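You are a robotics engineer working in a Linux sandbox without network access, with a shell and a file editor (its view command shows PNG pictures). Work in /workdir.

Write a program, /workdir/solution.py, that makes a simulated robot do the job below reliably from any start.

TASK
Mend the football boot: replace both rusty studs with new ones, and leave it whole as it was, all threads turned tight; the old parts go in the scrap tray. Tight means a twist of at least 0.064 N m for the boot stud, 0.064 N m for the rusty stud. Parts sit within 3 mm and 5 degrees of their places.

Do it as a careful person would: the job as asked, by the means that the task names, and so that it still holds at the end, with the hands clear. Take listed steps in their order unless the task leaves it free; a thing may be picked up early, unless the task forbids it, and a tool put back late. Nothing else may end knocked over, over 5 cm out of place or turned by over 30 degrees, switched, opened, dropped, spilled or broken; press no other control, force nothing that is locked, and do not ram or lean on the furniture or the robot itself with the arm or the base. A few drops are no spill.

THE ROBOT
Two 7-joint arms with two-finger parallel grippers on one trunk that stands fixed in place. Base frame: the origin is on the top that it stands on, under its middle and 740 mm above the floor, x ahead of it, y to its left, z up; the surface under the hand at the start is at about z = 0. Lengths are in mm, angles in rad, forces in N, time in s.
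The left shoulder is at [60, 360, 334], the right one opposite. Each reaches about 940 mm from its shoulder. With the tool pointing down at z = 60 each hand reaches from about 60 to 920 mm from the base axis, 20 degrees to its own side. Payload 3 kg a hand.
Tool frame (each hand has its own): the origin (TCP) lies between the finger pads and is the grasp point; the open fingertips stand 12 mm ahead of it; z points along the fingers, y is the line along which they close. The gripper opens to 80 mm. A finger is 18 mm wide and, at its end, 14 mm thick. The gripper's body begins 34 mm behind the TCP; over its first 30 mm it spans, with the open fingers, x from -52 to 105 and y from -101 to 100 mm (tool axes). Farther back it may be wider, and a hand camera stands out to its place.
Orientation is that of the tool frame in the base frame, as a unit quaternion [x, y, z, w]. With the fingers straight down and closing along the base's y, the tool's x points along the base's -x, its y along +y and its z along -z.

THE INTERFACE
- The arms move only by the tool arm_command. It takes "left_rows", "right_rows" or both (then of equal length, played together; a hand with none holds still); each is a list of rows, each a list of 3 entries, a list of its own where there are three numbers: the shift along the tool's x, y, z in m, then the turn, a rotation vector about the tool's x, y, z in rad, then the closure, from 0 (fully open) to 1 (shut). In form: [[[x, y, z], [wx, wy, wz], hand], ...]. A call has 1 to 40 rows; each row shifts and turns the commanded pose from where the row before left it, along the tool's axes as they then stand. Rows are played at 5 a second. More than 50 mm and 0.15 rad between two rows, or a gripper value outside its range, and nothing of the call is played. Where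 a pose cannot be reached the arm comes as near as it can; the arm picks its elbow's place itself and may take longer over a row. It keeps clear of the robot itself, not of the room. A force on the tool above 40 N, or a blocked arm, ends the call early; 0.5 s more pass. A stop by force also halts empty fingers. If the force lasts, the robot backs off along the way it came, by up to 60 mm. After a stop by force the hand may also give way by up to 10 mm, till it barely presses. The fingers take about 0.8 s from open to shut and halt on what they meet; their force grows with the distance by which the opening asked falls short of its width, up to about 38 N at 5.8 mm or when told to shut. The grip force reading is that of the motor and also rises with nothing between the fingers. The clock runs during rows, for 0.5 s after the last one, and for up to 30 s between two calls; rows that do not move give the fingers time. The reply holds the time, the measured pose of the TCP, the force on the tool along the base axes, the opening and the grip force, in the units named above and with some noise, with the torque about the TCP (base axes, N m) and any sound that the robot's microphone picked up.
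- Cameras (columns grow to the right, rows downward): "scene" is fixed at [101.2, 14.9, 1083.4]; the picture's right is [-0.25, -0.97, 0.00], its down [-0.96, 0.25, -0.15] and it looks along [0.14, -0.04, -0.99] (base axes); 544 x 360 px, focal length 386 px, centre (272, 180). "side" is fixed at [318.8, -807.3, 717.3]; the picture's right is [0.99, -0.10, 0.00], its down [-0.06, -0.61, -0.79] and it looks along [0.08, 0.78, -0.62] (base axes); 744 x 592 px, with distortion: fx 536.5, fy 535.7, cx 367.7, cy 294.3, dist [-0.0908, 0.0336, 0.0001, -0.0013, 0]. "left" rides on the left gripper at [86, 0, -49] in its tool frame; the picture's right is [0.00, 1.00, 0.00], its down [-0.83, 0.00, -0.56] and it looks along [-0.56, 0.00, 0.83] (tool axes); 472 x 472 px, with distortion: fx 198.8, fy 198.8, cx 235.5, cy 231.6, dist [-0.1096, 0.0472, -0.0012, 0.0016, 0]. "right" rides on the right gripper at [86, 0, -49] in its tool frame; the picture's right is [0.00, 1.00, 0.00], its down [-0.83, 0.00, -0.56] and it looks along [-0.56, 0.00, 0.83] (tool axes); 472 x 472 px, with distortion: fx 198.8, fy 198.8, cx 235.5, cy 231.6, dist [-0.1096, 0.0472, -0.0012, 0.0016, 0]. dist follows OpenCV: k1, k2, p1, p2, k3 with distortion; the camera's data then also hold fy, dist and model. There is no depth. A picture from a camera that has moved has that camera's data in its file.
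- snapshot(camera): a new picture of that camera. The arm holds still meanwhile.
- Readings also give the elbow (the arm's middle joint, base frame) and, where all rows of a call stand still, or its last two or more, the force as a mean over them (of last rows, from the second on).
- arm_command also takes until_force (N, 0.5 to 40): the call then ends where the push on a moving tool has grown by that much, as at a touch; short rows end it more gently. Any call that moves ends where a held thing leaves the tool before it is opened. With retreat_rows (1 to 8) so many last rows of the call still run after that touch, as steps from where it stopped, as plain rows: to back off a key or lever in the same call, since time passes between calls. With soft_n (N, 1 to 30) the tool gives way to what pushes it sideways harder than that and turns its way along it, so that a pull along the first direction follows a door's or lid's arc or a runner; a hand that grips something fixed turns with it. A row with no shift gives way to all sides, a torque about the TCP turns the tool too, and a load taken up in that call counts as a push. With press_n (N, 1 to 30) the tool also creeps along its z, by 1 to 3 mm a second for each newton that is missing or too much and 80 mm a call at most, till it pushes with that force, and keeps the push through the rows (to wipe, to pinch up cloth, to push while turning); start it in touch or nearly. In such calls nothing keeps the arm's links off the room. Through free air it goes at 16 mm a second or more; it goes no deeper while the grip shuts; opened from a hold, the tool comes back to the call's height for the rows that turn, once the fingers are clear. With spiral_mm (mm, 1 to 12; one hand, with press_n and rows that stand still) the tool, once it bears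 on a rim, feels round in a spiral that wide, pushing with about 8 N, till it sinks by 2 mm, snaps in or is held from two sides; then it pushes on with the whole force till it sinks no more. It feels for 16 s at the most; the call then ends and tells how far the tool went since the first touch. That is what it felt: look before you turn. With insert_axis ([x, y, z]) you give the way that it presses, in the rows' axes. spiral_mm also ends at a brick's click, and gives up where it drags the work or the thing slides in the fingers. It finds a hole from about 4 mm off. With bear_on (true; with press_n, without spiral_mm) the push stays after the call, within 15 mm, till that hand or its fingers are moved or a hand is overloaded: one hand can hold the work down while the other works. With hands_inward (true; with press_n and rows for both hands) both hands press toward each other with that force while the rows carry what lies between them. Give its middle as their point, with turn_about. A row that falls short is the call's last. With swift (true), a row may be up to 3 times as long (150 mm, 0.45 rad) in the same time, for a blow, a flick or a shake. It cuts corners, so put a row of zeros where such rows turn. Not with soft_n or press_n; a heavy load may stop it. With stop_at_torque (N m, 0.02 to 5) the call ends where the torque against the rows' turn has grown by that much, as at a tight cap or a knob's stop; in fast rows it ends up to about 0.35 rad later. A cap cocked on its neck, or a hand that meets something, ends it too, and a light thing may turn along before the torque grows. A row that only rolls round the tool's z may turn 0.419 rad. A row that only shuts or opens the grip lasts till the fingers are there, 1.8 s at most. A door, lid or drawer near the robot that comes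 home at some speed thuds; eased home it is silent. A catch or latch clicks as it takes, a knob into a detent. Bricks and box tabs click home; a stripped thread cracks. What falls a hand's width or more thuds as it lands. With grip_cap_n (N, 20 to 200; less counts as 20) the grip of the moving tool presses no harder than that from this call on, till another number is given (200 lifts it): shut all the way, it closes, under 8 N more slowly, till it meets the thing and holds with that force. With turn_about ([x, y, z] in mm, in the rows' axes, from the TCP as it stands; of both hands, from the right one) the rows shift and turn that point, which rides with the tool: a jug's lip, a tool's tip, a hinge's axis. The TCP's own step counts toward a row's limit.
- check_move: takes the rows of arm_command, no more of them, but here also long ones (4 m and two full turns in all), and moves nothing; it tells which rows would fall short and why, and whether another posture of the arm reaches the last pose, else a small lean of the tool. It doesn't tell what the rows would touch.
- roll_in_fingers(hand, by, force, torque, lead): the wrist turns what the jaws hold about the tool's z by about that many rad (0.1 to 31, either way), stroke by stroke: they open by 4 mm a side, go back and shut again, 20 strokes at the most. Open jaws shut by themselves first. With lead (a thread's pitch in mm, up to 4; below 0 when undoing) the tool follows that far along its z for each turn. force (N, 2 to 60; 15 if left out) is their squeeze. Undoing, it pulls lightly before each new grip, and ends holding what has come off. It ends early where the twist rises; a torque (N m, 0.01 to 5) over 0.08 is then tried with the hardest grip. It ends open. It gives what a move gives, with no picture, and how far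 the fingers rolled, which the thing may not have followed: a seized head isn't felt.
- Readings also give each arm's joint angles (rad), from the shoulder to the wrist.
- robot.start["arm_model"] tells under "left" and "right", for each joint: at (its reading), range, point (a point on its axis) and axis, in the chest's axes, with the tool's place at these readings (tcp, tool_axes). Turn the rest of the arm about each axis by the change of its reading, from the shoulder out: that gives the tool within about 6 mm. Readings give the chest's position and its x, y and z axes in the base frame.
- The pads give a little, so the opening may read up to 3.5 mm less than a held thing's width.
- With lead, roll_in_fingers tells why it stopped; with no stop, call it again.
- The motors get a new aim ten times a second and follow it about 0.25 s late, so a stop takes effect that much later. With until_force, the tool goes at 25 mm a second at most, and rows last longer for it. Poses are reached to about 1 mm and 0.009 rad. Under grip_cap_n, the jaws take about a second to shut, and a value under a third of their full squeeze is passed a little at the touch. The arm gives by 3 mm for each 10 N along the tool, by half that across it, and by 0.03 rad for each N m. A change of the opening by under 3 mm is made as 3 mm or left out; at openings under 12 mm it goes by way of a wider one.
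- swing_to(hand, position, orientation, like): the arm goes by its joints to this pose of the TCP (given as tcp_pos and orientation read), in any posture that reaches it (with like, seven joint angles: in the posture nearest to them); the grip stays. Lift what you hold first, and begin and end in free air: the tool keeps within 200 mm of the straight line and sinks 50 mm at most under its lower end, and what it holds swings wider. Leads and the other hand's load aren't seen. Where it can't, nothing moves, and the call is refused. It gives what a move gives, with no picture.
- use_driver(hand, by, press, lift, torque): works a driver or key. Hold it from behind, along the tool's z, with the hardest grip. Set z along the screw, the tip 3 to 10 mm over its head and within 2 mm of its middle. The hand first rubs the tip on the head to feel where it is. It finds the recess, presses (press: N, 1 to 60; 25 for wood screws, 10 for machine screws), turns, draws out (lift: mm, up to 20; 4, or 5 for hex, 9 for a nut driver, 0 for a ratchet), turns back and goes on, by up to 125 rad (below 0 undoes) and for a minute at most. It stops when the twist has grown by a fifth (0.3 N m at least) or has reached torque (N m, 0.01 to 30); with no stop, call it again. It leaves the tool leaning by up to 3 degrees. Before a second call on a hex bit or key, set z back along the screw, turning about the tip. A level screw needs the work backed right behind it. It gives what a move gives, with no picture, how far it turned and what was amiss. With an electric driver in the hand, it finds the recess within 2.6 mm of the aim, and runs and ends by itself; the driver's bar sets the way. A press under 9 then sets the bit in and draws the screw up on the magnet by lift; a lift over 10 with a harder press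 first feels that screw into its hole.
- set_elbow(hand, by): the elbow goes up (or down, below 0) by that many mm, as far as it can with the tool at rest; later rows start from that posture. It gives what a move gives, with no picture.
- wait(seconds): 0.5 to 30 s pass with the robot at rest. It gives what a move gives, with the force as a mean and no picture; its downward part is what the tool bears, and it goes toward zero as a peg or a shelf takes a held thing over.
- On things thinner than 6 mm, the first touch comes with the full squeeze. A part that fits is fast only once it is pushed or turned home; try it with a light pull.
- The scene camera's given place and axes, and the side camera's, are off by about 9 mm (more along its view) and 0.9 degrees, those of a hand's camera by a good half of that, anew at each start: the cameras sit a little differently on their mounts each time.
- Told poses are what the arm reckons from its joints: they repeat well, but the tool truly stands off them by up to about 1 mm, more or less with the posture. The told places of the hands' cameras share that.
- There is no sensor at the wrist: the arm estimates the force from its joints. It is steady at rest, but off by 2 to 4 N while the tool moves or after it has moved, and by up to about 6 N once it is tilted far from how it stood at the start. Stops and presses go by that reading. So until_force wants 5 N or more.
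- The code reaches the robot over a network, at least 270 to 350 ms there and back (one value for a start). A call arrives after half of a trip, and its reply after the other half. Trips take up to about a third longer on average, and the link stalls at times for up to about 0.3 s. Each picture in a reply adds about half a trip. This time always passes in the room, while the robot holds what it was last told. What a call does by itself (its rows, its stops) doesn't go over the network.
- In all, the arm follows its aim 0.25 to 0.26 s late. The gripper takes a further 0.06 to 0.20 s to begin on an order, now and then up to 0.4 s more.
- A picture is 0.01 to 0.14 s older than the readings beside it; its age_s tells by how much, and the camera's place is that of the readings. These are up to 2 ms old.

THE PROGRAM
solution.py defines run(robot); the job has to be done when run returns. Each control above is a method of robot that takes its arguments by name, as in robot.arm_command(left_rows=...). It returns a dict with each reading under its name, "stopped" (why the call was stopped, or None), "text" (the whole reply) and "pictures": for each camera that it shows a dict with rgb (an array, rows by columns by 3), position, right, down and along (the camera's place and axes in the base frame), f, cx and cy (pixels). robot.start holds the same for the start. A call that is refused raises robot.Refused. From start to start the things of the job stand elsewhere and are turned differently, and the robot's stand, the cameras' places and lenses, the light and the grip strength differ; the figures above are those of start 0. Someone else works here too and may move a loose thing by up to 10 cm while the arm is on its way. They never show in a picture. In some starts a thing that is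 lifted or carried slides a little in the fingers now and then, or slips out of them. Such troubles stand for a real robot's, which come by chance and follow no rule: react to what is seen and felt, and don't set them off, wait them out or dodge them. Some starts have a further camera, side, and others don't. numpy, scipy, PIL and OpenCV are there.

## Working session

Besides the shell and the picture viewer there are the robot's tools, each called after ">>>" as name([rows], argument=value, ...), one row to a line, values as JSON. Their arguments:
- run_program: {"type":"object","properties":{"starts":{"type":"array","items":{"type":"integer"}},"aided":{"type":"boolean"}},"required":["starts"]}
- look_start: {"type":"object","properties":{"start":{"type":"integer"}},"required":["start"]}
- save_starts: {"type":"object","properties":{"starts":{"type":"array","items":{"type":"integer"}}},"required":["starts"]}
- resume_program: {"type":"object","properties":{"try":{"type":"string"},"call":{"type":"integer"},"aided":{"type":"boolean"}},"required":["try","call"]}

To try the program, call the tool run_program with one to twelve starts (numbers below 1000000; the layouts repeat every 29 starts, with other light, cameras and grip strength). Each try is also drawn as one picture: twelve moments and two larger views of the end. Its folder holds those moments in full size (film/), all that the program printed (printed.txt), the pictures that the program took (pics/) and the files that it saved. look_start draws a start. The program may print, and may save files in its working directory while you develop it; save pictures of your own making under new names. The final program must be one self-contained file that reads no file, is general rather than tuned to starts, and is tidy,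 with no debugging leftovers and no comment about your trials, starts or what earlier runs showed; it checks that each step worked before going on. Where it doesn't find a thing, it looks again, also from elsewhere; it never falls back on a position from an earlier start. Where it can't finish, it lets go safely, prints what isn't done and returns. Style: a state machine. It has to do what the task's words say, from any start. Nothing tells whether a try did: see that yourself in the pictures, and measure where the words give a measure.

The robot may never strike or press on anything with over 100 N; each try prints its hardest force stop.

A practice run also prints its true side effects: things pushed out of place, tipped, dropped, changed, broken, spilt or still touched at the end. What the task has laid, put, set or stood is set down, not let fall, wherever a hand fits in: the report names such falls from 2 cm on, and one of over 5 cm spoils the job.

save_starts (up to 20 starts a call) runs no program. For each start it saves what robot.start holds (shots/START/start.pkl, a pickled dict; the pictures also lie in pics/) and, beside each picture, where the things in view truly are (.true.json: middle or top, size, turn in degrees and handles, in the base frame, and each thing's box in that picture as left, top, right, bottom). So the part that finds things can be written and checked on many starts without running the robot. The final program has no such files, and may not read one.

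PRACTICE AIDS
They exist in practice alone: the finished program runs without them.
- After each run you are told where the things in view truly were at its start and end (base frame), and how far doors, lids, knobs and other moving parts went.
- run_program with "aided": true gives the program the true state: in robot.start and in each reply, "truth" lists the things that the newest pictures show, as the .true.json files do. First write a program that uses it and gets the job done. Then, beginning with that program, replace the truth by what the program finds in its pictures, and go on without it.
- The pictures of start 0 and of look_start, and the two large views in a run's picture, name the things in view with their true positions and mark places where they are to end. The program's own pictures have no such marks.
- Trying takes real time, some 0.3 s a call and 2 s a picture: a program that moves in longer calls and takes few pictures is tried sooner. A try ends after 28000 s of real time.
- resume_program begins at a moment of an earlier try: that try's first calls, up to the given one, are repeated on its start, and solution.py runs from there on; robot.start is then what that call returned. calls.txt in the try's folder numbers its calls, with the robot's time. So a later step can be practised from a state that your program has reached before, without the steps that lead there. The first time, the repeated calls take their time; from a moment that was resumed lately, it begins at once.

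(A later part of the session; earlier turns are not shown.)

```bash
cd /workdir && wc -l src/*.py && cat src/a_head.py src/b_arm.py src/c_plan.py
```

```text
   66 src/a_head.py
  228 src/b_arm.py
  167 src/c_plan.py
  208 src/d_things.py
  159 src/e_body.py
  121 src/f_view.py
   97 src/g_find.py
  136 src/h_studs.py
  451 src/i_job.py
   19 src/z_run.py
 1652 total
"""Mend a football boot: the rusty studs go into the scrap tray, new ones are screwed in.

Lengths are in mm, angles in rad unless a name says degrees, all in the base frame.
A pose is a pair (position, 3 x 3 matrix whose columns are the axes).
"""
from dataclasses import dataclass, field
from itertools import product

import cv2
import numpy as np
from scipy import ndimage, optimize
from scipy.sparse import csgraph
from scipy.spatial.transform import Rotation

HANDS = ("right", "left")
UP = np.array([0.0, 0.0, 1.0])
STILL = ((0, 0, 0), (0, 0, 0))


class Trouble(Exception):
    """A step did not work out."""


class NoWay(Trouble):
    """No hand can get to a place."""


# ---------------------------------------------------------------- geometry

def norm(v):
    return np.linalg.norm(v, axis=-1)


def unit(v):
    v = np.asarray(v, float)
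    return v / norm(v)[..., None]


def heading(angle):
    return np.array([np.cos(angle), np.sin(angle), 0.0])


def bearing(v):
    return np.arctan2(v[1], v[0])


def turn(axis, angle):
    """Rotation matrices about the x (0), y (1) or z (2) axis."""
    i, j = (axis + 1) % 3, (axis + 2) % 3
    m = np.zeros(np.shape(angle) + (3, 3))
    m[..., axis, axis] = 1
    m[..., i, i] = m[..., j, j] = np.cos(angle)
    m[..., j, i] = np.sin(angle)
    m[..., i, j] = -np.sin(angle)
    return m


def tool_axes(yaw, tilt_deg=0.0, lean_deg=0.0):
    """Fingers down with the camera toward yaw; a tilt lifts the camera, a lean lifts a finger."""
    return turn(2, yaw) @ turn(0, np.radians(lean_deg)) @ turn(1, -np.radians(tilt_deg)) @ np.diag([1.0, -1.0, -1.0])


def grid(*ranges):
    return np.array(list(product(*ranges)), float)


# ---------------------------------------------------------------- the arms
# The left arm is the mirror image of the right one, with the same joint readings.

MIRROR = {"right": np.array([1.0, 1.0, 1.0]), "left": np.array([1.0, -1.0, 1.0])}
SHOULDER = np.array([60.0, -360.0, 334.0])
TO_ELBOW, TO_WRIST, TO_TCP = np.array([[82.5, 0, 316], [-82.5, 0, 384], [-88, 0, 207]])
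JOINT_LOW = np.array([-2.862, -1.727, -2.862, 0.105, -2.862, -0.575, -3.647])
JOINT_HIGH = np.array([2.862, 1.727, 2.862, 3.036, 2.862, 3.124, 2.076])
# Resting postures, high over the bench; they differ in where the bulges of the shoulder point.
PARKED = np.array([(a, -0.3, -a, 1.65, 0.0, 1.6, -0.78) for a in (0.0, 0.75, 1.5, -0.75)])

# Balls that cover the links: link, centre in the link's frame, radius.
LINK_BALLS = np.array([
    (0, 0, -80, 0, 58), (0, 0, -30, 0, 60), (0, 0, -10, -60, 60), (0, 0, 0, -110, 60), (0, 0, 0, -170, 58),
    (1, 0, 30, 0, 60), (1, 0, 80, 0, 58), (1, 0, 20, 60, 62), (1, 0, 0, 115, 62), (1, 0, 0, 170, 60),
    (2, 0, 0, 216, 60), (2, 25, 15, 265, 58), (2, 80, 65, 316, 56), (2, 80, 20, 316, 56),
    (3, 0, -20, 0, 56), (3, 0, -65, 0, 56), (3, -55, -15, 50, 58), (3, -80, 0, 100, 60),
    (4, 0, 0, -225, 60), (4, 0, 45, -180, 52), (4, 0, 75, -140, 38), (4, 0, 85, -100, 38),
    (4, 0, 90, -55, 42), (4, 0, 80, 0, 52), (4, 0, 50, 0, 55),
    (5, 0, 0, 0, 56), (5, -45, 0, -5, 55), (5, -88, 0, -35, 50), (5, -88, 0, 12, 48)], float)
COLUMN, FOREARM, MOVING = slice(0, 10), slice(16, 22), slice(7, None)


def other_hand(hand):
    return HANDS[1 - HANDS.index(hand)]


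def link_frames(q):
    """Origins and axes of the right arm's seven links; the last one is the tool."""
    q = np.asarray(q, float)
    pos, rot = np.broadcast_to(SHOULDER, q.shape[:-1] + (3,)), np.eye(3)
    origins, axes = [], []
    for j, step in enumerate((None, None, None, TO_ELBOW, TO_WRIST, None, TO_TCP)):
        if step is not None:
            pos = pos + rot @ step
        rot = rot @ turn(1 if j % 2 else 2, q[..., j])
        origins.append(pos)
        axes.append(rot)
    return np.stack(origins, -2), np.stack(axes, -3)


def mirrored(hand, pos, rot):
    m = MIRROR[hand]
    return pos * m, rot * m[:, None] * m


def tool_pose(hand, q):
    origins, axes = link_frames(q)
    return mirrored(hand, origins[..., 6, :], axes[..., 6, :, :])


def link_balls(hand, q):
    origins, axes = link_frames(q)
    link = LINK_BALLS[:, 0].astype(int)
    centres = origins[..., link, :] + np.einsum("...nij,nj->...ni", axes[..., link, :, :], LINK_BALLS[:, 1:4])
    return centres * MIRROR[hand]


def postures(hand, pos, rot, count=48):
    """All joint angles that give this tool pose, for a range of angles of the last joint."""
    pos, rot = mirrored(hand, pos, rot)
    q7 = np.linspace(JOINT_LOW[6], JOINT_HIGH[6], count)
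    rot6 = rot @ turn(2, -q7)
    span = pos - rot6 @ TO_TCP - SHOULDER
    a, b = norm(TO_ELBOW), norm(TO_WRIST)
    found = []
    with np.errstate(invalid="ignore"):
        q4 = np.arccos((norm(span) ** 2 - a * a - b * b) / (2 * a * b)) + np.arccos(TO_ELBOW @ TO_WRIST / (a * b))
        span4 = turn(1, -q4) @ TO_ELBOW + TO_WRIST
        span6 = np.einsum("nji,nj->ni", rot6, span)
        for wrist, shoulder in product((1, -1), repeat=2):
            q6 = np.arctan2(-span6[:, 0], span6[:, 2]) + wrist * np.arccos(span4[:, 2] / norm(span6[:, ::2]))
            span5 = np.einsum("nij,nj->ni", turn(1, q6), span6) * np.sign(span4[:, :1])
            q5 = np.arctan2(-span5[:, 1], span5[:, 0])
            rot3 = rot6 @ turn(1, -q6) @ turn(2, -q5) @ turn(1, -q4)
            q1 = np.arctan2(shoulder * rot3[:, 1, 2], shoulder * rot3[:, 0, 2])
            q2 = shoulder * np.arccos(np.clip(rot3[:, 2, 2], -1, 1))
            q3 = np.arctan2(shoulder * rot3[:, 2, 1], -shoulder * rot3[:, 2, 0])
            found.append(np.stack([q1, q2, q3, q4, q5, (q6 + 1.5) % (2 * np.pi) - 1.5, q7], -1))
    q = np.concatenate(found)
    return q[joint_room(q) > 0]


def joint_room(q):
    return np.minimum(q - JOINT_LOW, JOINT_HIGH - q).min(-1)


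def follow(hand, q, pos, rot):
    """The postures that the postures q pass into when the tool moves to a pose near by, and the miss."""
    pos, rot = mirrored(hand, pos, rot)
    for _ in range(4):
        origins, axes = link_frames(q)
        hinge = np.stack([axes[:, j, :, 1 if j % 2 else 2] for j in range(7)], 1)
        jacobian = np.concatenate([np.cross(hinge, origins[:, 6:] - origins), 300 * hinge], 2)
        twist = Rotation.from_matrix(rot @ axes[:, 6].transpose(0, 2, 1)).as_rotvec()
        miss = np.concatenate([pos - origins[:, 6], 300 * twist], 1)
        normal = jacobian.transpose(0, 2, 1) @ jacobian + 25 * np.eye(6)
        q = q + (jacobian @ np.linalg.solve(normal, miss[..., None]))[..., 0]
    return q, norm(miss)


def balls(points, radius):
    return np.column_stack([points, np.full(len(points), float(radius))])


# Balls (x, y, z, radius) that cover the shut fingers and the rest of the hand, in the tool frame.
FINGER_BALLS = np.vstack([
    balls(grid((-8, 0, 8), (-13, -7, -1, 1, 7, 13), (11, 2, -6)), 1),
    *[balls(grid((-4, 4), (-y, y), (z,)), 7) for y, z in ((11, -12), (16, -21), (20, -30))]])
HAND_BALLS = np.vstack([
    balls(grid((-10, 10), np.linspace(-90, 90, 11), (-46,)), 12),
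    balls(grid((-13, 13), np.linspace(-88, 88, 9), (-68, -97)), 16),
    balls(grid((-46,), (-13, 0, 13), (-52, -65, -78)), 6.5),
    balls(np.array([(x, y, z) for y in (-9, 9) for x, z in ((82, -65), (94, -55), (106, -69), (93, -79))]), 5),
    [(93, 0, -67, 14), (65, 0, -80, 8), (45, 0, -88, 8), (0, 0, -130, 46), (0, 0, -165, 46),
     (0, -62, -138, 32), (0, 70, -118, 12), (0, 96, -112, 14)]])


# ---------------------------------------------------------------- obstacles

@dataclass
class Prism:
    """A box whose edges along its own z axis are rounded."""
    centre: np.ndarray
    half: tuple
    radius: float = 0.0
    axes: np.ndarray = field(default_factory=lambda: np.eye(3))

    def distance(self, points):
        d = np.abs((points - self.centre) @ self.axes) - self.half
        x, y, z = d[..., 0] + self.radius, d[..., 1] + self.radius, d[..., 2]
        side = np.hypot(np.maximum(x, 0), np.maximum(y, 0)) + np.minimum(np.maximum(x, y), 0) - self.radius
        return np.hypot(np.maximum(side, 0), np.maximum(z, 0)) + np.minimum(np.maximum(side, z), 0)


def prism(xs, ys, zs, radius=0.0, at=(0, 0, 0), axes=np.eye(3)):
    """The prism between these limits, in a frame with origin at and these axes."""
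    limits = np.array([xs, ys, zs], float)
    return Prism(at + axes @ limits.mean(1), tuple(np.diff(limits)[:, 0] / 2), radius, axes)


def post(at, radius, top):
    return prism((-radius, radius), (-radius, radius), (0, top), radius, at=np.array([at[0], at[1], 0]))


ROBOT_FIXED = [
    post((0, 0), 50, 48), post((0, 0), 38, 95), prism((-100, 64), (-21, 21), (95, 101), 4),
    prism((-21, 21), (-20, 20), (0, 1000), 15, at=np.array([-10, 0, 104]), axes=turn(1, -0.18)),
    *[part for y in (-360, 360) for part in (
        prism((-75, 128), (y - 68, y + 68), (0, 70), 60), prism((-75, 120), (y - 60, y + 60), (0, 145), 58),
        prism((-95, 135), (y - 97, y + 97), (0, 22), 45))]]
# The robot by itself keeps well away from the feet of its arms.
KEPT_CLEAR = ROBOT_FIXED + [post(SHOULDER * MIRROR[hand], *size) for hand in HANDS for size in ((97, 135), (84, 165))]


class Room:
    """What one arm has to keep clear of: the bench, prisms, the other arm and itself."""
    NEEDED = {"fingers": 1.0, "hand": 3.0, "arm": 14.0, "robot": 11.0}

    def __init__(self, hand, prisms, other_q):
        self.hand, self.prisms, self.other_q = hand, prisms, other_q
        other = other_hand(hand)
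        pos, rot = tool_pose(other, other_q)
        tool = np.array([(0, y, -60, 55) for y in (-60, 0, 60)] + [(0, y, 0, 35) for y in (-35, 35)]
                        + [(85, 0, -67, 30), (0, 0, -140, 70)], float)
        self.other = np.vstack([np.column_stack([link_balls(other, other_q), LINK_BALLS[:, 4]]),
                                np.column_stack([pos + tool[:, :3] @ rot.T, tool[:, 3]])])

    @staticmethod
    def _gap(prisms, centres, radii, far=60.0):
        middle = centres.mean(-2)
        extent = (norm(centres - middle[:, None]) + radii).max(-1)
        gap = np.full(len(centres), far)
        for p in prisms:
            near = p.distance(middle) - extent < far
            if near.any():
                gap[near] = np.minimum(gap[near], (p.distance(centres[near]) - radii).min(-1))
        return gap

    @staticmethod
    def _ball_gap(centres, radii, others, other_radii):
        square = ((centres ** 2).sum(-1)[..., None] + (others ** 2).sum(-1)[..., None, :]
                  - 2 * centres @ others.swapaxes(-1, -2))
        return (np.sqrt(np.maximum(square, 0)) - radii[:, None] - other_radii).min((-1, -2))

    def _placed(self, shape, pos, rot, opening=0.0):
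        spread = np.reshape(opening, (-1, 1, 1)) / 2 * np.sign(shape[:, :3]) * [0, 1, 0]
        return pos[:, None] + ((shape[:, :3] + spread) * MIRROR[self.hand]) @ rot.swapaxes(-1, -2), shape[:, 3]

    def _part_room(self, part, centres, radii):
        robot = np.minimum(self._gap(KEPT_CLEAR, centres, radii),
                           self._ball_gap(centres, radii, self.other[:, :3], self.other[:, 3]))
        return np.minimum(self._gap(self.prisms, centres, radii) - self.NEEDED[part], robot - self.NEEDED["robot"])

    def tool_room(self, pos, rot, opening):
        """Clearance beyond what is needed, for many tool poses. The bench top counts only where it is too near."""
        room = np.full(len(pos), np.inf)
        for part, shape, spread in (("fingers", FINGER_BALLS, opening), ("hand", HAND_BALLS, 0.0)):
            centres, radii = self._placed(shape, pos, rot, spread)
            above = (centres[..., 2] - radii).min(-1) - self.NEEDED[part]
            room = np.minimum.reduce([room, np.where(above < 0, above, np.inf), self._part_room(part, centres, radii)])
        return room

    def goal_room(self, goals, roll=0.0):
        pos, rot, opening = (np.array([getattr(goal, name) for goal in goals]) for name in ("pos", "rot", "opening"))
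        return np.concatenate([self.tool_room(pos[some], rot[some] @ turn(2, roll), opening[some])
                               for some in np.array_split(np.arange(len(goals)), len(goals) // 200 + 1)])

    def arm_room(self, q):
        """Clearance of the links beyond what is needed, for many postures."""
        links, radii = link_balls(self.hand, q), LINK_BALLS[:, 4]
        hand, hand_radii = self._placed(HAND_BALLS, *tool_pose(self.hand, q))
        own = np.minimum.reduce([
            self._ball_gap(hand, hand_radii, links[:, COLUMN], radii[COLUMN]),
            self._ball_gap(links[:, -8:], radii[-8:], links[:, COLUMN], radii[COLUMN]),
            self._ball_gap(hand[:, :-5], hand_radii[:-5], links[:, FOREARM], radii[FOREARM])])
        above = (links[:, MOVING, 2] - radii[MOVING]).min(-1) - self.NEEDED["arm"]
        return np.minimum.reduce([own - self.NEEDED["robot"], above,
                                  self._part_room("arm", links[:, MOVING], radii[MOVING])])

    def air(self, q, opening):
        """How freely these postures may be passed through at speed."""
        pos, rot = tool_pose(self.hand, q)
        hand, radii = self._placed(np.vstack([FINGER_BALLS, HAND_BALLS]), pos, rot)
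        above = (hand[..., 2] - radii).min(-1) - 15
        return np.minimum.reduce([self.tool_room(pos, rot, opening), above, self.arm_room(q) + 12])


# ---------------------------------------------------------------- planning

FREE_AIR = 20.0
STEP = 12.0
STEPS = STEP * unit([d for d in grid((-1, 0, 1), (-1, 0, 1), (0, 1, 2)) if d.any() and tuple(d) != (0, 0, 2)])


@dataclass
class Goal:
    """A tool pose to work at. The tool leaves it straight along one of the ways out, and goes on slowly
    for the standoff at least. Sweep is how far the work there rolls the hand."""
    pos: np.ndarray
    rot: np.ndarray
    cost: float = 0.0
    opening: float = 30.0
    ways_out: tuple = (UP,)
    standoff: float = 48.0
    sweep: float = 0.0
    note: object = None


@dataclass
class Approach:
    """A path of tool poses from free air to a goal, and the posture in which to begin it."""
    room: Room
    goal: Goal
    path: list
    q: np.ndarray
    cost: float


def shortage(room, wanted):
    """A cost that grows as the room shrinks, and is infinite where there is none."""
    return np.where(room < 0, np.inf, 3 * np.clip(1 - room / wanted, 0, None) ** 2)


def strain(room, q):
    return shortage(room.arm_room(q), 35) + 1.3 * shortage(joint_room(q) - 0.05, 0.3)


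def escape(room, goal, q, breadth=6):
    """Steps from the goal into free air by the roomiest way; None if there is none."""
    ways = [(0.0, 0.0, [(goal.pos, goal.rot)], q, way_out) for way_out in goal.ways_out]
    for count in range(28):
        options = []
        for spent, worst, path, q, last in ways:
            pos, rot = path[-1]
            gone = norm(pos - goal.pos)
            if gone > goal.standoff - 1 and room.air(q[None], goal.opening)[0] > FREE_AIR + max(22 - count, 3):
                return Approach(room, goal, path[::-1], q, worst + 0.02 * count)
            moves = [(STEP * last, rot, 0.0)]
            if count > 1:
                moves += [(STEP * last, turn(axis, angle) @ rot, 0.12) for axis in range(3) for angle in (-0.07, 0.07)]
                moves += [(step, rot, 0.2 * (1 - step @ last / STEP)) for step in STEPS]
            options += [(spent + effort + 0.5 * (1 - step[2] / STEP), worst, path, q, step, pos + step, turned)
                        for step, turned, effort in moves if norm(pos + step - goal.pos) > gone + 3]
        if not options:
            break
        spent, worst, paths, qs, steps, places, rots = zip(*options)
        qs, miss = follow(room.hand, np.array(qs), np.array(places), np.array(rots))
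        cost = shortage(room.tool_room(np.array(places), np.array(rots), goal.opening), 20) + strain(room, qs)
        cost[miss > 1] = np.inf
        ways = []
        for i in np.argsort(cost + spent):
            if np.isfinite(cost[i]) and len(ways) < breadth and all(np.abs(qs[i] - way[3]).max() > 0.02 for way in ways):
                ways.append((spent[i] + cost[i], max(worst[i], cost[i]), paths[i] + [(places[i], rots[i])], qs[i],
                             unit(steps[i])))
    return None


def over_sweep(cost_at, sweep):
    """The worst cost while the hand rolls to both sides. It can make do with the inner half of the sweep."""
    shares = np.linspace(-1, 1, 9) if sweep else [0.0]
    return np.max([np.minimum(cost_at(share * sweep), np.inf if abs(share) <= 0.5 else 4.5) for share in shares], 0)


def footholds(room, goals, q_now, count):
    """The most promising goals that this arm can stand at, as (least cost, own cost, goal, posture)."""
    tight = over_sweep(lambda roll: shortage(room.goal_room(goals, roll), 20), goals[0].sweep)
    found = []
    for i in np.argsort(tight + [goal.cost for goal in goals])[:600]:
        if len(found) >= count or not np.isfinite(tight[i]):
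            break
        q = postures(room.hand, goals[i].pos, goals[i].rot)
        q = q[joint_room(q) > 0.06]
        if len(q):
            own = goals[i].cost + 0.25 * np.abs(q[:, 2]) + 0.4 * q[:, 4] ** 2 + 0.1 * np.abs(q - q_now).max(-1)
            least = own + tight[i] + over_sweep(lambda roll: strain(room, q + roll * np.eye(7)[6]), goals[i].sweep)
            best = least.argmin()
            if np.isfinite(least[best]):
                found.append((least[best], own[best], goals[i], q[best]))
    return found


def approaches(rooms, goals, q_now, count=3):
    """The best few ways to any of the goals; rooms holds (room, extra cost), q_now each hand's posture."""
    holds = [(least + extra, own + extra, room, goal, q) for room, extra in rooms
             for least, own, goal, q in footholds(room, goals, q_now[room.hand], 40)]
    found = []
    for tried, (least, own, room, goal, q) in enumerate(sorted(holds, key=lambda hold: hold[0])):
        if tried > 40 or len(found) >= count and (least > found[0].cost - 0.3 or tried > 12):
            break
        approach = escape(room, goal, q)
        if approach:
            approach.cost = max(least, approach.cost + own)
            found = sorted(found + [approach], key=lambda a: a.cost)
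    return found


def ways_to(goals, prisms, hands, q_now):
    """Approaches in the order in which to try them; hands tells what using each hand costs extra.
    The idle arm rests in whichever posture leaves most room."""
    if not goals:
        return []
    found = approaches([(Room(hand, prisms, PARKED[0]), hands[hand]) for hand in hands], goals, q_now)
    if not found or found[0].cost > 4:
        found += approaches([(Room(hand, prisms, q), hands[hand] + 0.3) for hand in hands for q in PARKED[1:]],
                            goals, q_now)
    return sorted(found, key=lambda approach: approach.cost)


def route(room, q_from, q_to, opening):
    """Postures to pass through, joined by straight lines of the joints in free air; None if there are none."""
    def line(a, b):
        return np.linspace(a, b, int(np.abs(b - a).max() / 0.06) + 3)

    def free(a, b):
        q = line(a, b)
        needed = np.minimum(FREE_AIR, leeway + 30 * np.abs(q - q_from).max(-1))
        return all((room.air(q[part], opening) >= needed[part]).all() for part in (slice(2, None, 5), slice(None)))

    def detour():
        """The shortest way over random postures; a link is tested only once a way would use it."""
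        random = np.random.default_rng(0)
        centres = np.array([q_from, q_to, PARKED[0]])
        shares = random.dirichlet((0.5, 0.5, 0.4), (900, 2)).repeat((4, 3), 1)     # for the arm, and for the wrist
        vias = (shares * centres.T).sum(-1) + random.normal(0, random.uniform(0.05, 0.3, (900, 1)), (900, 7))
        vias = vias[joint_room(vias) > 0.12]
        nodes = np.vstack([centres, vias[room.air(vias, opening) > FREE_AIR + 5][:250]])
        lengths, tested = norm(nodes[:, None] - nodes) ** 1.3 + 0.6, set()
        for _ in range(150):
            _, before = csgraph.dijkstra(lengths, indices=1, return_predecessors=True)
            way = [0]
            while way[-1] > 1 or len(way) == 1:
                way.append(before[way[-1]])
            if way[-1] < 0:
                break
            for link in zip(way, way[1:]):
                if link not in tested and not free(*nodes[list(link)]):
                    lengths[link] = lengths[link[::-1]] = np.inf
                    break
                tested.add(link)
            else:
                return list(nodes[way[1:]])
        return None

    def split(a, b):
        """Pieces so short that the tool stays near the straight line in each."""
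        pos = tool_pose(room.hand, line(a, b))[0]
        bulge = norm(pos - np.linspace(pos[0], pos[-1], len(pos))).max()
        if bulge < 90 and pos[:, 2].min() > min(pos[0, 2], pos[-1, 2]) - 25:
            return [b]
        return split(a, (a + b) / 2) + split((a + b) / 2, b)

    leeway = room.air(q_from[None], opening)[0] - 3
    path = [q_to] if free(q_from, q_to) else detour()
    return path and [q for a, b in zip([q_from] + path, path) for q in split(a, b)]
```

```bash
cd /workdir && cat src/d_things.py src/e_body.py
```

```text
# ---------------------------------------------------------------- the things of the job

# A stud's frame: the origin is in the middle of the face that bears on the boot, z points to its tip,
# and x to a corner of its hexagon.
THREAD, HEX, HEAD = 6.0, 8.0, 19.0
MIDDLE = (HEAD - THREAD) / 2
FLATS, CORNERS, THREAD_RADIUS, CONE_RADII = 16.0, 18.5, 2.5, (7.6, 4.0)

# The boot's frame: the origin is on the bench under its middle, x points to the heel.
SOLE_Z, SEAT_Z, PLATE_Z = 136.0, 143.2, 12.0
SEATS = np.array([(-74, -30), (-74, 30), (-18, -30), (-18, 31), (108, -20), (108, 20)], float)
BLOCK_SIZE, BLOCK_Z = 95.0, 16.0
TRAY_SIZE, TRAY_FLOOR_Z, TRAY_RIM_Z = (124.0, 94.0), 4.0, 28.0
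LEAFLET_WIDTH, LEAFLET_DEPTH, LEAFLET_Z = 420.0, 193.0, 265.0


@dataclass
class Place:
    """Where a thing stands on the bench, and how it is turned."""
    pos: np.ndarray
    yaw: float

    @property
    def axes(self):
        return turn(2, self.yaw)

    def point(self, x, y, z=0.0):
        return self.pos + self.axes @ np.array([x, y, z], float)

    def prism(self, xs, ys, zs, radius=0.0):
        return prism(xs, ys, zs, radius, self.pos, self.axes)


@dataclass(eq=False)
class Stud:
    pos: np.ndarray
    rot: np.ndarray
    rusty: bool = False

    @property
    def axis(self):
        return self.rot[:, 2]

    @property
    def middle(self):
        return self.pos + self.axis * MIDDLE

    def points(self):
        return self.pos + np.vstack(STUD_PARTS) @ self.rot.T

    def seen_from(self, pos, rot):
        return Stud((self.pos - pos) @ rot, rot.T @ self.rot, self.rusty)

    def prism(self):
        return prism((-9.3, 9.3), (-9.3, 9.3), (-THREAD, HEAD), 9.3, self.pos, self.rot)


@dataclass(eq=False)
class Seat:
    """A threaded hole of the sole. Its stud is "good", "rusty", "standing" loose in it, or "missing"."""
    pos: np.ndarray
    stud: str
    turned: float = 0.0
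    felt: list = field(default_factory=list)       # where the fingers have found its axis

    def prism(self):
        return post(self.pos, CORNERS / 2, SEAT_Z + {"missing": 0, "standing": THREAD + HEAD}.get(self.stud, HEAD + 1))


def boot_prisms(boot):
    """Sole, toe cap, instep, heel, strap, and the stand's post and plate."""
    return [boot.prism((-138, 25), (-42, 42), (104, SOLE_Z + 1), 42),
            boot.prism((-120, 35), (-50, 50), (104, SOLE_Z + 1), 50),
            boot.prism((-125, 25), (-45, 45), (86, 105), 45),
            boot.prism((-80, 25), (-40, 40), (70, 87), 38),
            boot.prism((-30, 139), (-40, 40), (42, SOLE_Z + 1), 39),
            boot.prism((26, 54), (-48, 48), (0, SOLE_Z + 3)),
            boot.prism((50, 115), (-25, 25), (0, 60), 20),
            boot.prism((-56, 136), (-57, 57), (0, PLATE_Z))]


def block_prisms(block):
    half = BLOCK_SIZE / 2
    return [block.prism((-half, half), (-half, half), (0, BLOCK_Z))]


def tray_floor(tray):
    a, b = np.array(TRAY_SIZE) / 2
    return tray.prism((-a, a), (-b, b), (-TRAY_FLOOR_Z, TRAY_FLOOR_Z))


def tray_prisms(tray):
    a, b = np.array(TRAY_SIZE) / 2 + 4
    return [tray.prism(xs, ys, (0, TRAY_RIM_Z)) for s in (-1, 1) for xs, ys in (
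        (sorted((s * a, s * (a - 9))), (-b, b)), ((-a, a), sorted((s * b, s * (b - 9)))))]


def leaflet_prisms(leaflet):
    """The leaflet's place is the middle of its lower edge; it leans back along x."""
    half = LEAFLET_WIDTH / 2 + 15
    slope = leaflet.axes @ turn(1, -np.arctan2(LEAFLET_Z, LEAFLET_DEPTH))
    return [prism((-5, np.hypot(LEAFLET_Z, LEAFLET_DEPTH) + 5), (-half, half), (-200, 12), 0, leaflet.pos, slope)]


def wall_prisms(back, front, right, left):
    """The arms stay over the bench, since a wall may stand at any of its edges but the one behind the robot."""
    wide, high = (-2000, 2000), (0, 2000)
    return [prism((front, 2000), wide, high), prism((-2000, min(back, -330)), wide, high),
            prism(wide, (left, 2000), high), prism(wide, (-2000, right), high)]


# ---------------------------------------------------------------- grasps and views

CAMERA_AT = np.array([86.0, 0.0, -49.0])
TIP_AHEAD, FINGER_HALF, FLOOR_GAP = 12.0, 9.0, 1.3
FULL_OPENING, FITTING_TILT = 80.0, 12.0
YAWS = np.radians(np.arange(0, 360, 15))


def ways_out(rot):
    """Upward directions in which a thing slides out from between the fingers."""
    level = unit(np.cross(rot[:, 1], UP))
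    return tuple(np.cos(a) * UP + np.sin(a) * level for a in np.radians((0, 30, -30, 60, -60)))


def low_grasp(point, rot, along):
    """The TCP's place at which the pads take a point at their given x, the fingers reaching just under it."""
    height = TIP_AHEAD * -rot[2, 2] + FINGER_HALF * abs(rot[2, 0]) - (FLATS / 2 - FLOOR_GAP)
    return point - along * rot[:, 0] + (height + along * rot[2, 0]) / rot[2, 2] * rot[:, 2]


def fitting_grasps(stud):
    """The grasp of a lying stud by its hexagon that leaves the thread free and has the camera over its tip."""
    rot = tool_axes(bearing(stud.axis), -FITTING_TILT)
    return [Goal(low_grasp(stud.pos, rot, 0.8 - FINGER_HALF), rot, ways_out=ways_out(rot))]


def fetching_grasps(stud, room):
    """Any grasps by which a loose stud can be taken elsewhere. Across its hexagon is best; where room is
    short the hand stands off to a side, and a finger sweeps the stud to the middle."""
    def grasp(yaw, tilt, aside, along):
        rot = tool_axes(yaw, tilt)
        endwise = abs(rot[:, 1] @ stud.axis)
        pos = low_grasp(stud.pos + 5.5 * stud.axis, rot, along - np.clip(FINGER_HALF * rot[2, 0], -4.2, 4.2))
        cost = (1.5 * endwise + 3 * endwise * np.sqrt(max(1 - endwise ** 2, 0))
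                + abs(tilt) / 40 + abs(aside) / 12 + abs(along) / 4)
        return Goal(pos + aside * rot[:, 1], rot, cost, 28 + 8 * endwise + 1.7 * abs(aside), ways_out(rot))

    random = np.random.default_rng(0)
    low, high = (-np.pi, -48, -25, -2), (np.pi, 60, 25, 2)
    samples, found = random.uniform(low, high, (1200, 4)), []
    samples[::2, 2] = 0
    for _ in range(4):
        goals = [grasp(*sample) for sample in samples]
        gaps = room.goal_room(goals)
        found += [goal for goal, gap in zip(goals, gaps) if gap > 0]
        if len(found) > 250:
            break
        best = samples[np.argsort(-gaps)[:150]]
        samples = (best.repeat(6, 0) + random.normal(0, (0.1, 4, 4, 0.7), (900, 4))).clip(low, high)
    return found


def top_grasps(seat, height):
    """Grasps of the stud in a seat from above, with room to turn it."""
    return [Goal(seat + height * UP, tool_axes(yaw), opening=26.0, sweep=1.1) for yaw in YAWS]


def standing_poses(held, seat):
    """Poses that stand a stud, given in the tool frame, on its thread over a seat."""
    goals = []
    for yaw in YAWS:
        rot = Rotation.align_vectors([UP], [held.axis])[0].as_matrix()
        rot = turn(2, yaw) @ rot
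        goals.append(Goal(seat + THREAD * UP - rot @ held.pos, rot, opening=27.0, standoff=36.0))
    return goals


def tray_poses(held, tray, taken):
    """Poses that set a stud, held from above, down in the tray, away from those that lie there."""
    goals = []
    for x, y, yaw, tilt in product((-28, 0, 28), (-12, 0, 12), YAWS[::2], (0, 20, -20)):
        rot, spot = tool_axes(yaw, tilt), tray.point(x, y, TRAY_FLOOR_Z)
        lowest = max(-(held.points() @ rot[2]).min(), TIP_AHEAD + 3)
        crowded = sum(np.clip(50 - norm(spot - other), 0, None) / 8 for other in taken) + (x == 0)
        goals.append(Goal(spot + lowest * UP, rot, abs(tilt) / 20 + abs(y) / 30 + crowded, 26.0))
    return goals


def overlooks(x, y, z):
    """Poses with the hand camera at this place, looking straight down."""
    rots = [(tool_axes(yaw, 34), abs(yaw - np.pi) / 2) for yaw in YAWS[6:19:2]]
    return [Goal(np.array([x, y, z]) - rot @ CAMERA_AT, rot, cost, FULL_OPENING, standoff=0) for rot, cost in rots]


def looks_at(target, prisms, distances):
    """Poses from which the hand camera has a clear view of the target, a little beyond the fingers."""
    goals = []
    for (rank, distance), yaw, slant, tilt in product(enumerate(distances), YAWS[::2], (0, 15, 30, -15), (30, 10, -5)):
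        sight = turn(2, yaw) @ turn(1, np.radians(slant)) @ UP
        ray = target + np.arange(25, distance, 12)[:, None] * sight
        if all(p.distance(ray).min() > 8 for p in prisms):
            rot = tool_axes(yaw, tilt - slant)
            cost = 0.7 * rank + abs(slant) / 25 + (30 - tilt) / 50
            goals.append(Goal(target + distance * sight - rot @ CAMERA_AT, rot, cost, standoff=0))
    return goals


# ---------------------------------------------------------------- moving

BRISK, CAREFUL, GENTLE, TOUCHING = 12.0, 5.0, 2.0, 1.0     # mm in a row
EMPTY = 9.0                                                # fingers that shut farther hold no stud


class Body:
    """The two arms: their latest readings, and the ways to move them."""

    def __init__(self, robot):
        self.robot, self.readings = robot, robot.start
        self.opening = {hand: self.width(hand) for hand in HANDS}
        self.way_back = {hand: [] for hand in HANDS}

    def order(self, control, **arguments):
        self.readings = getattr(self.robot, control)(**arguments)
        for hand in HANDS:
            if self.opening[hand] == 0 and self.width(hand) < EMPTY:
                self.opening[hand] = 20.0
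                raise Trouble(f"the {hand} hand has lost its stud")
        return self.readings["stopped"]

    def pose(self, hand):
        return (np.array(self.readings[hand + "_tcp_pos"], float),
                Rotation.from_quat(self.readings[hand + "_orientation"]).as_matrix())

    def q(self, hand):
        return np.array(self.readings[hand + "_joint angles"], float)

    def width(self, hand):
        return self.readings[hand + "_width"]

    def rows(self, hand, steps):
        closure = float(np.clip(1 - self.opening[hand] / FULL_OPENING, 0, 1))
        return [[(np.array(shift) / 1000).tolist(), np.array(twist, float).tolist(), closure] for shift, twist in steps]

    def play(self, hand, steps, **options):
        """Plays (shift, turn) steps with the present opening; tells why they were stopped, if they were."""
        for first in range(0, len(steps), 40):
            stopped = self.order("arm_command", **{hand + "_rows": self.rows(hand, steps[first:first + 40])}, **options)
            if stopped:
                return stopped
        return None

    def grip(self, hand, opening, **options):
        self.opening[hand] = opening
        self.play(hand, [STILL], **options)
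        return self.width(hand)

    def roll(self, hand, **options):
        """Turns the stud between the fingers; tells why that stopped, if it did."""
        stopped = self.order("roll_in_fingers", hand=hand, force=15, **options)
        self.opening[hand] = max(self.width(hand), 1.0)
        (here, axes), path = self.pose(hand), self.way_back[hand]
        path[:2] = [(np.append(here[:2], pos[2]), axes) for pos, _ in path[:2]]
        return stopped

    def steps(self, hand, poses, pace):
        """Steps through the poses on straight lines."""
        pos, rot = self.pose(hand)
        steps = []
        for to_pos, to_rot in poses:
            twist = Rotation.from_matrix(rot.T @ to_rot).as_rotvec()
            count = int(max(norm(to_pos - pos), 120 * norm(twist)) / pace) + 1
            for i in range(count):
                axes = rot @ Rotation.from_rotvec(twist * i / count).as_matrix()
                steps.append(((to_pos - pos) @ axes / count, twist / count))
            pos, rot = to_pos, to_rot
        return steps

    def glide(self, hand, poses, pace, **options):
        return self.play(hand, self.steps(hand, poses, pace), **options)

    def reaches(self, hand, poses):
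        rows = self.rows(hand, self.steps(hand, poses, 40))
        return "fall short" not in self.robot.check_move(**{hand + "_rows": rows})["text"]

    def feel_along(self, hand, poses, pace=CAREFUL, force=10):
        """Goes through the poses unless something is in the way; tells whether it got to the end.
        A stop counts as a touch once it comes again at the same place."""
        poses, last_stop = list(poses), None
        for _ in range(8):
            stopped = self.glide(hand, poses, pace, until_force=force)
            here = self.pose(hand)[0]
            if norm(here - poses[-1][0]) < (0.8 if stopped else 1.6) or last_stop is not None and norm(here - last_stop) < 2:
                break
            last_stop = here
            while len(poses) > 1 and norm(poses[1][0] - here) < norm(poses[1][0] - poses[0][0]) + 2:
                poses.pop(0)
        return norm(self.pose(hand)[0] - poses[-1][0]) < 2.5

    def swing(self, room, q, opening):
        """Takes the arm to a posture through free air; tells whether it got there. A refused swing is halved."""
        hand = room.hand
        if np.abs(q - self.q(hand)).max() < 0.02:
            return True
        vias = route(room, self.q(hand), q, opening)
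        while vias:
            pos, rot = tool_pose(hand, vias[0])
            try:
                stopped = self.order("swing_to", hand=hand, position=pos.tolist(), like=vias[0].tolist(),
                                     orientation=Rotation.from_matrix(rot).as_quat().tolist())
            except self.robot.Refused:
                if np.abs(vias[0] - self.q(hand)).max() < 0.3 or len(vias) > 12:
                    return False
                vias.insert(0, (vias[0] + self.q(hand)) / 2)
                continue
            if stopped or np.abs(vias.pop(0) - self.q(hand)).max() > 0.6:
                return False
        return vias is not None

    def back_out(self, hand):
        """Leaves the way it came, or a little beside that way where the arm is stuck on it."""
        path = self.way_back[hand]
        asides = [0 * UP] + [size * heading(angle) for size in (3, 6) for angle in YAWS[::4]]
        while path and norm(self.pose(hand)[0] - path[-1][0]) > STEP - 3:
            if not asides:
                raise Trouble(f"the {hand} hand is caught on something")
            aside, (here, axes) = asides.pop(0), self.pose(hand)
            nearest = int(np.argmin([norm(pos - here) for pos, _ in path[:-1] or path]))
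            rest = [(here + aside, axes)] + [(pos + aside, rot) for pos, rot in path[nearest + 1:]]
            if not aside.any() or self.reaches(hand, rest):
                self.feel_along(hand, rest, force=15)
        self.way_back[hand] = []

    def amend(self, hand, shift):
        """Moves the last steps of the present approach, and gives them."""
        path = self.way_back[hand]
        path[:3] = [(pos + shift, rot) for pos, rot in path[:3]]
        return path[2::-1]

    def plan(self, goals, prisms, hands=HANDS):
        hands = hands if isinstance(hands, dict) else dict.fromkeys(hands, 0.0)
        return ways_to(goals, prisms, hands, {hand: self.q(hand) for hand in HANDS})

    def withdraw(self):
        for hand in HANDS:
            self.back_out(hand)

    def go_near(self, approaches, short=0):
        """Follows the first of the approaches that works, but for its last few steps."""
        self.withdraw()
        for approach in approaches:
            room, opening = approach.room, approach.goal.opening
            hand, other = room.hand, other_hand(room.hand)
            if not self.swing(Room(other, room.prisms, self.q(hand)), room.other_q, self.width(other)):
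                continue
            if self.opening[hand] > 0 and abs(self.opening[hand] - opening) > 1:
                self.grip(hand, opening)
            if not self.swing(room, approach.q, opening):
                continue
            if len(approach.path) > 1 and not self.reaches(hand, approach.path[1:]):
                continue
            path = approach.path[:max(len(approach.path) - short, 1)]
            self.way_back[hand] = approach.path[::-1]
            if len(path) == 1 or self.feel_along(hand, path[1:]):
                return hand, approach.goal
            self.back_out(hand)
        raise NoWay("there is no way to get there")
```

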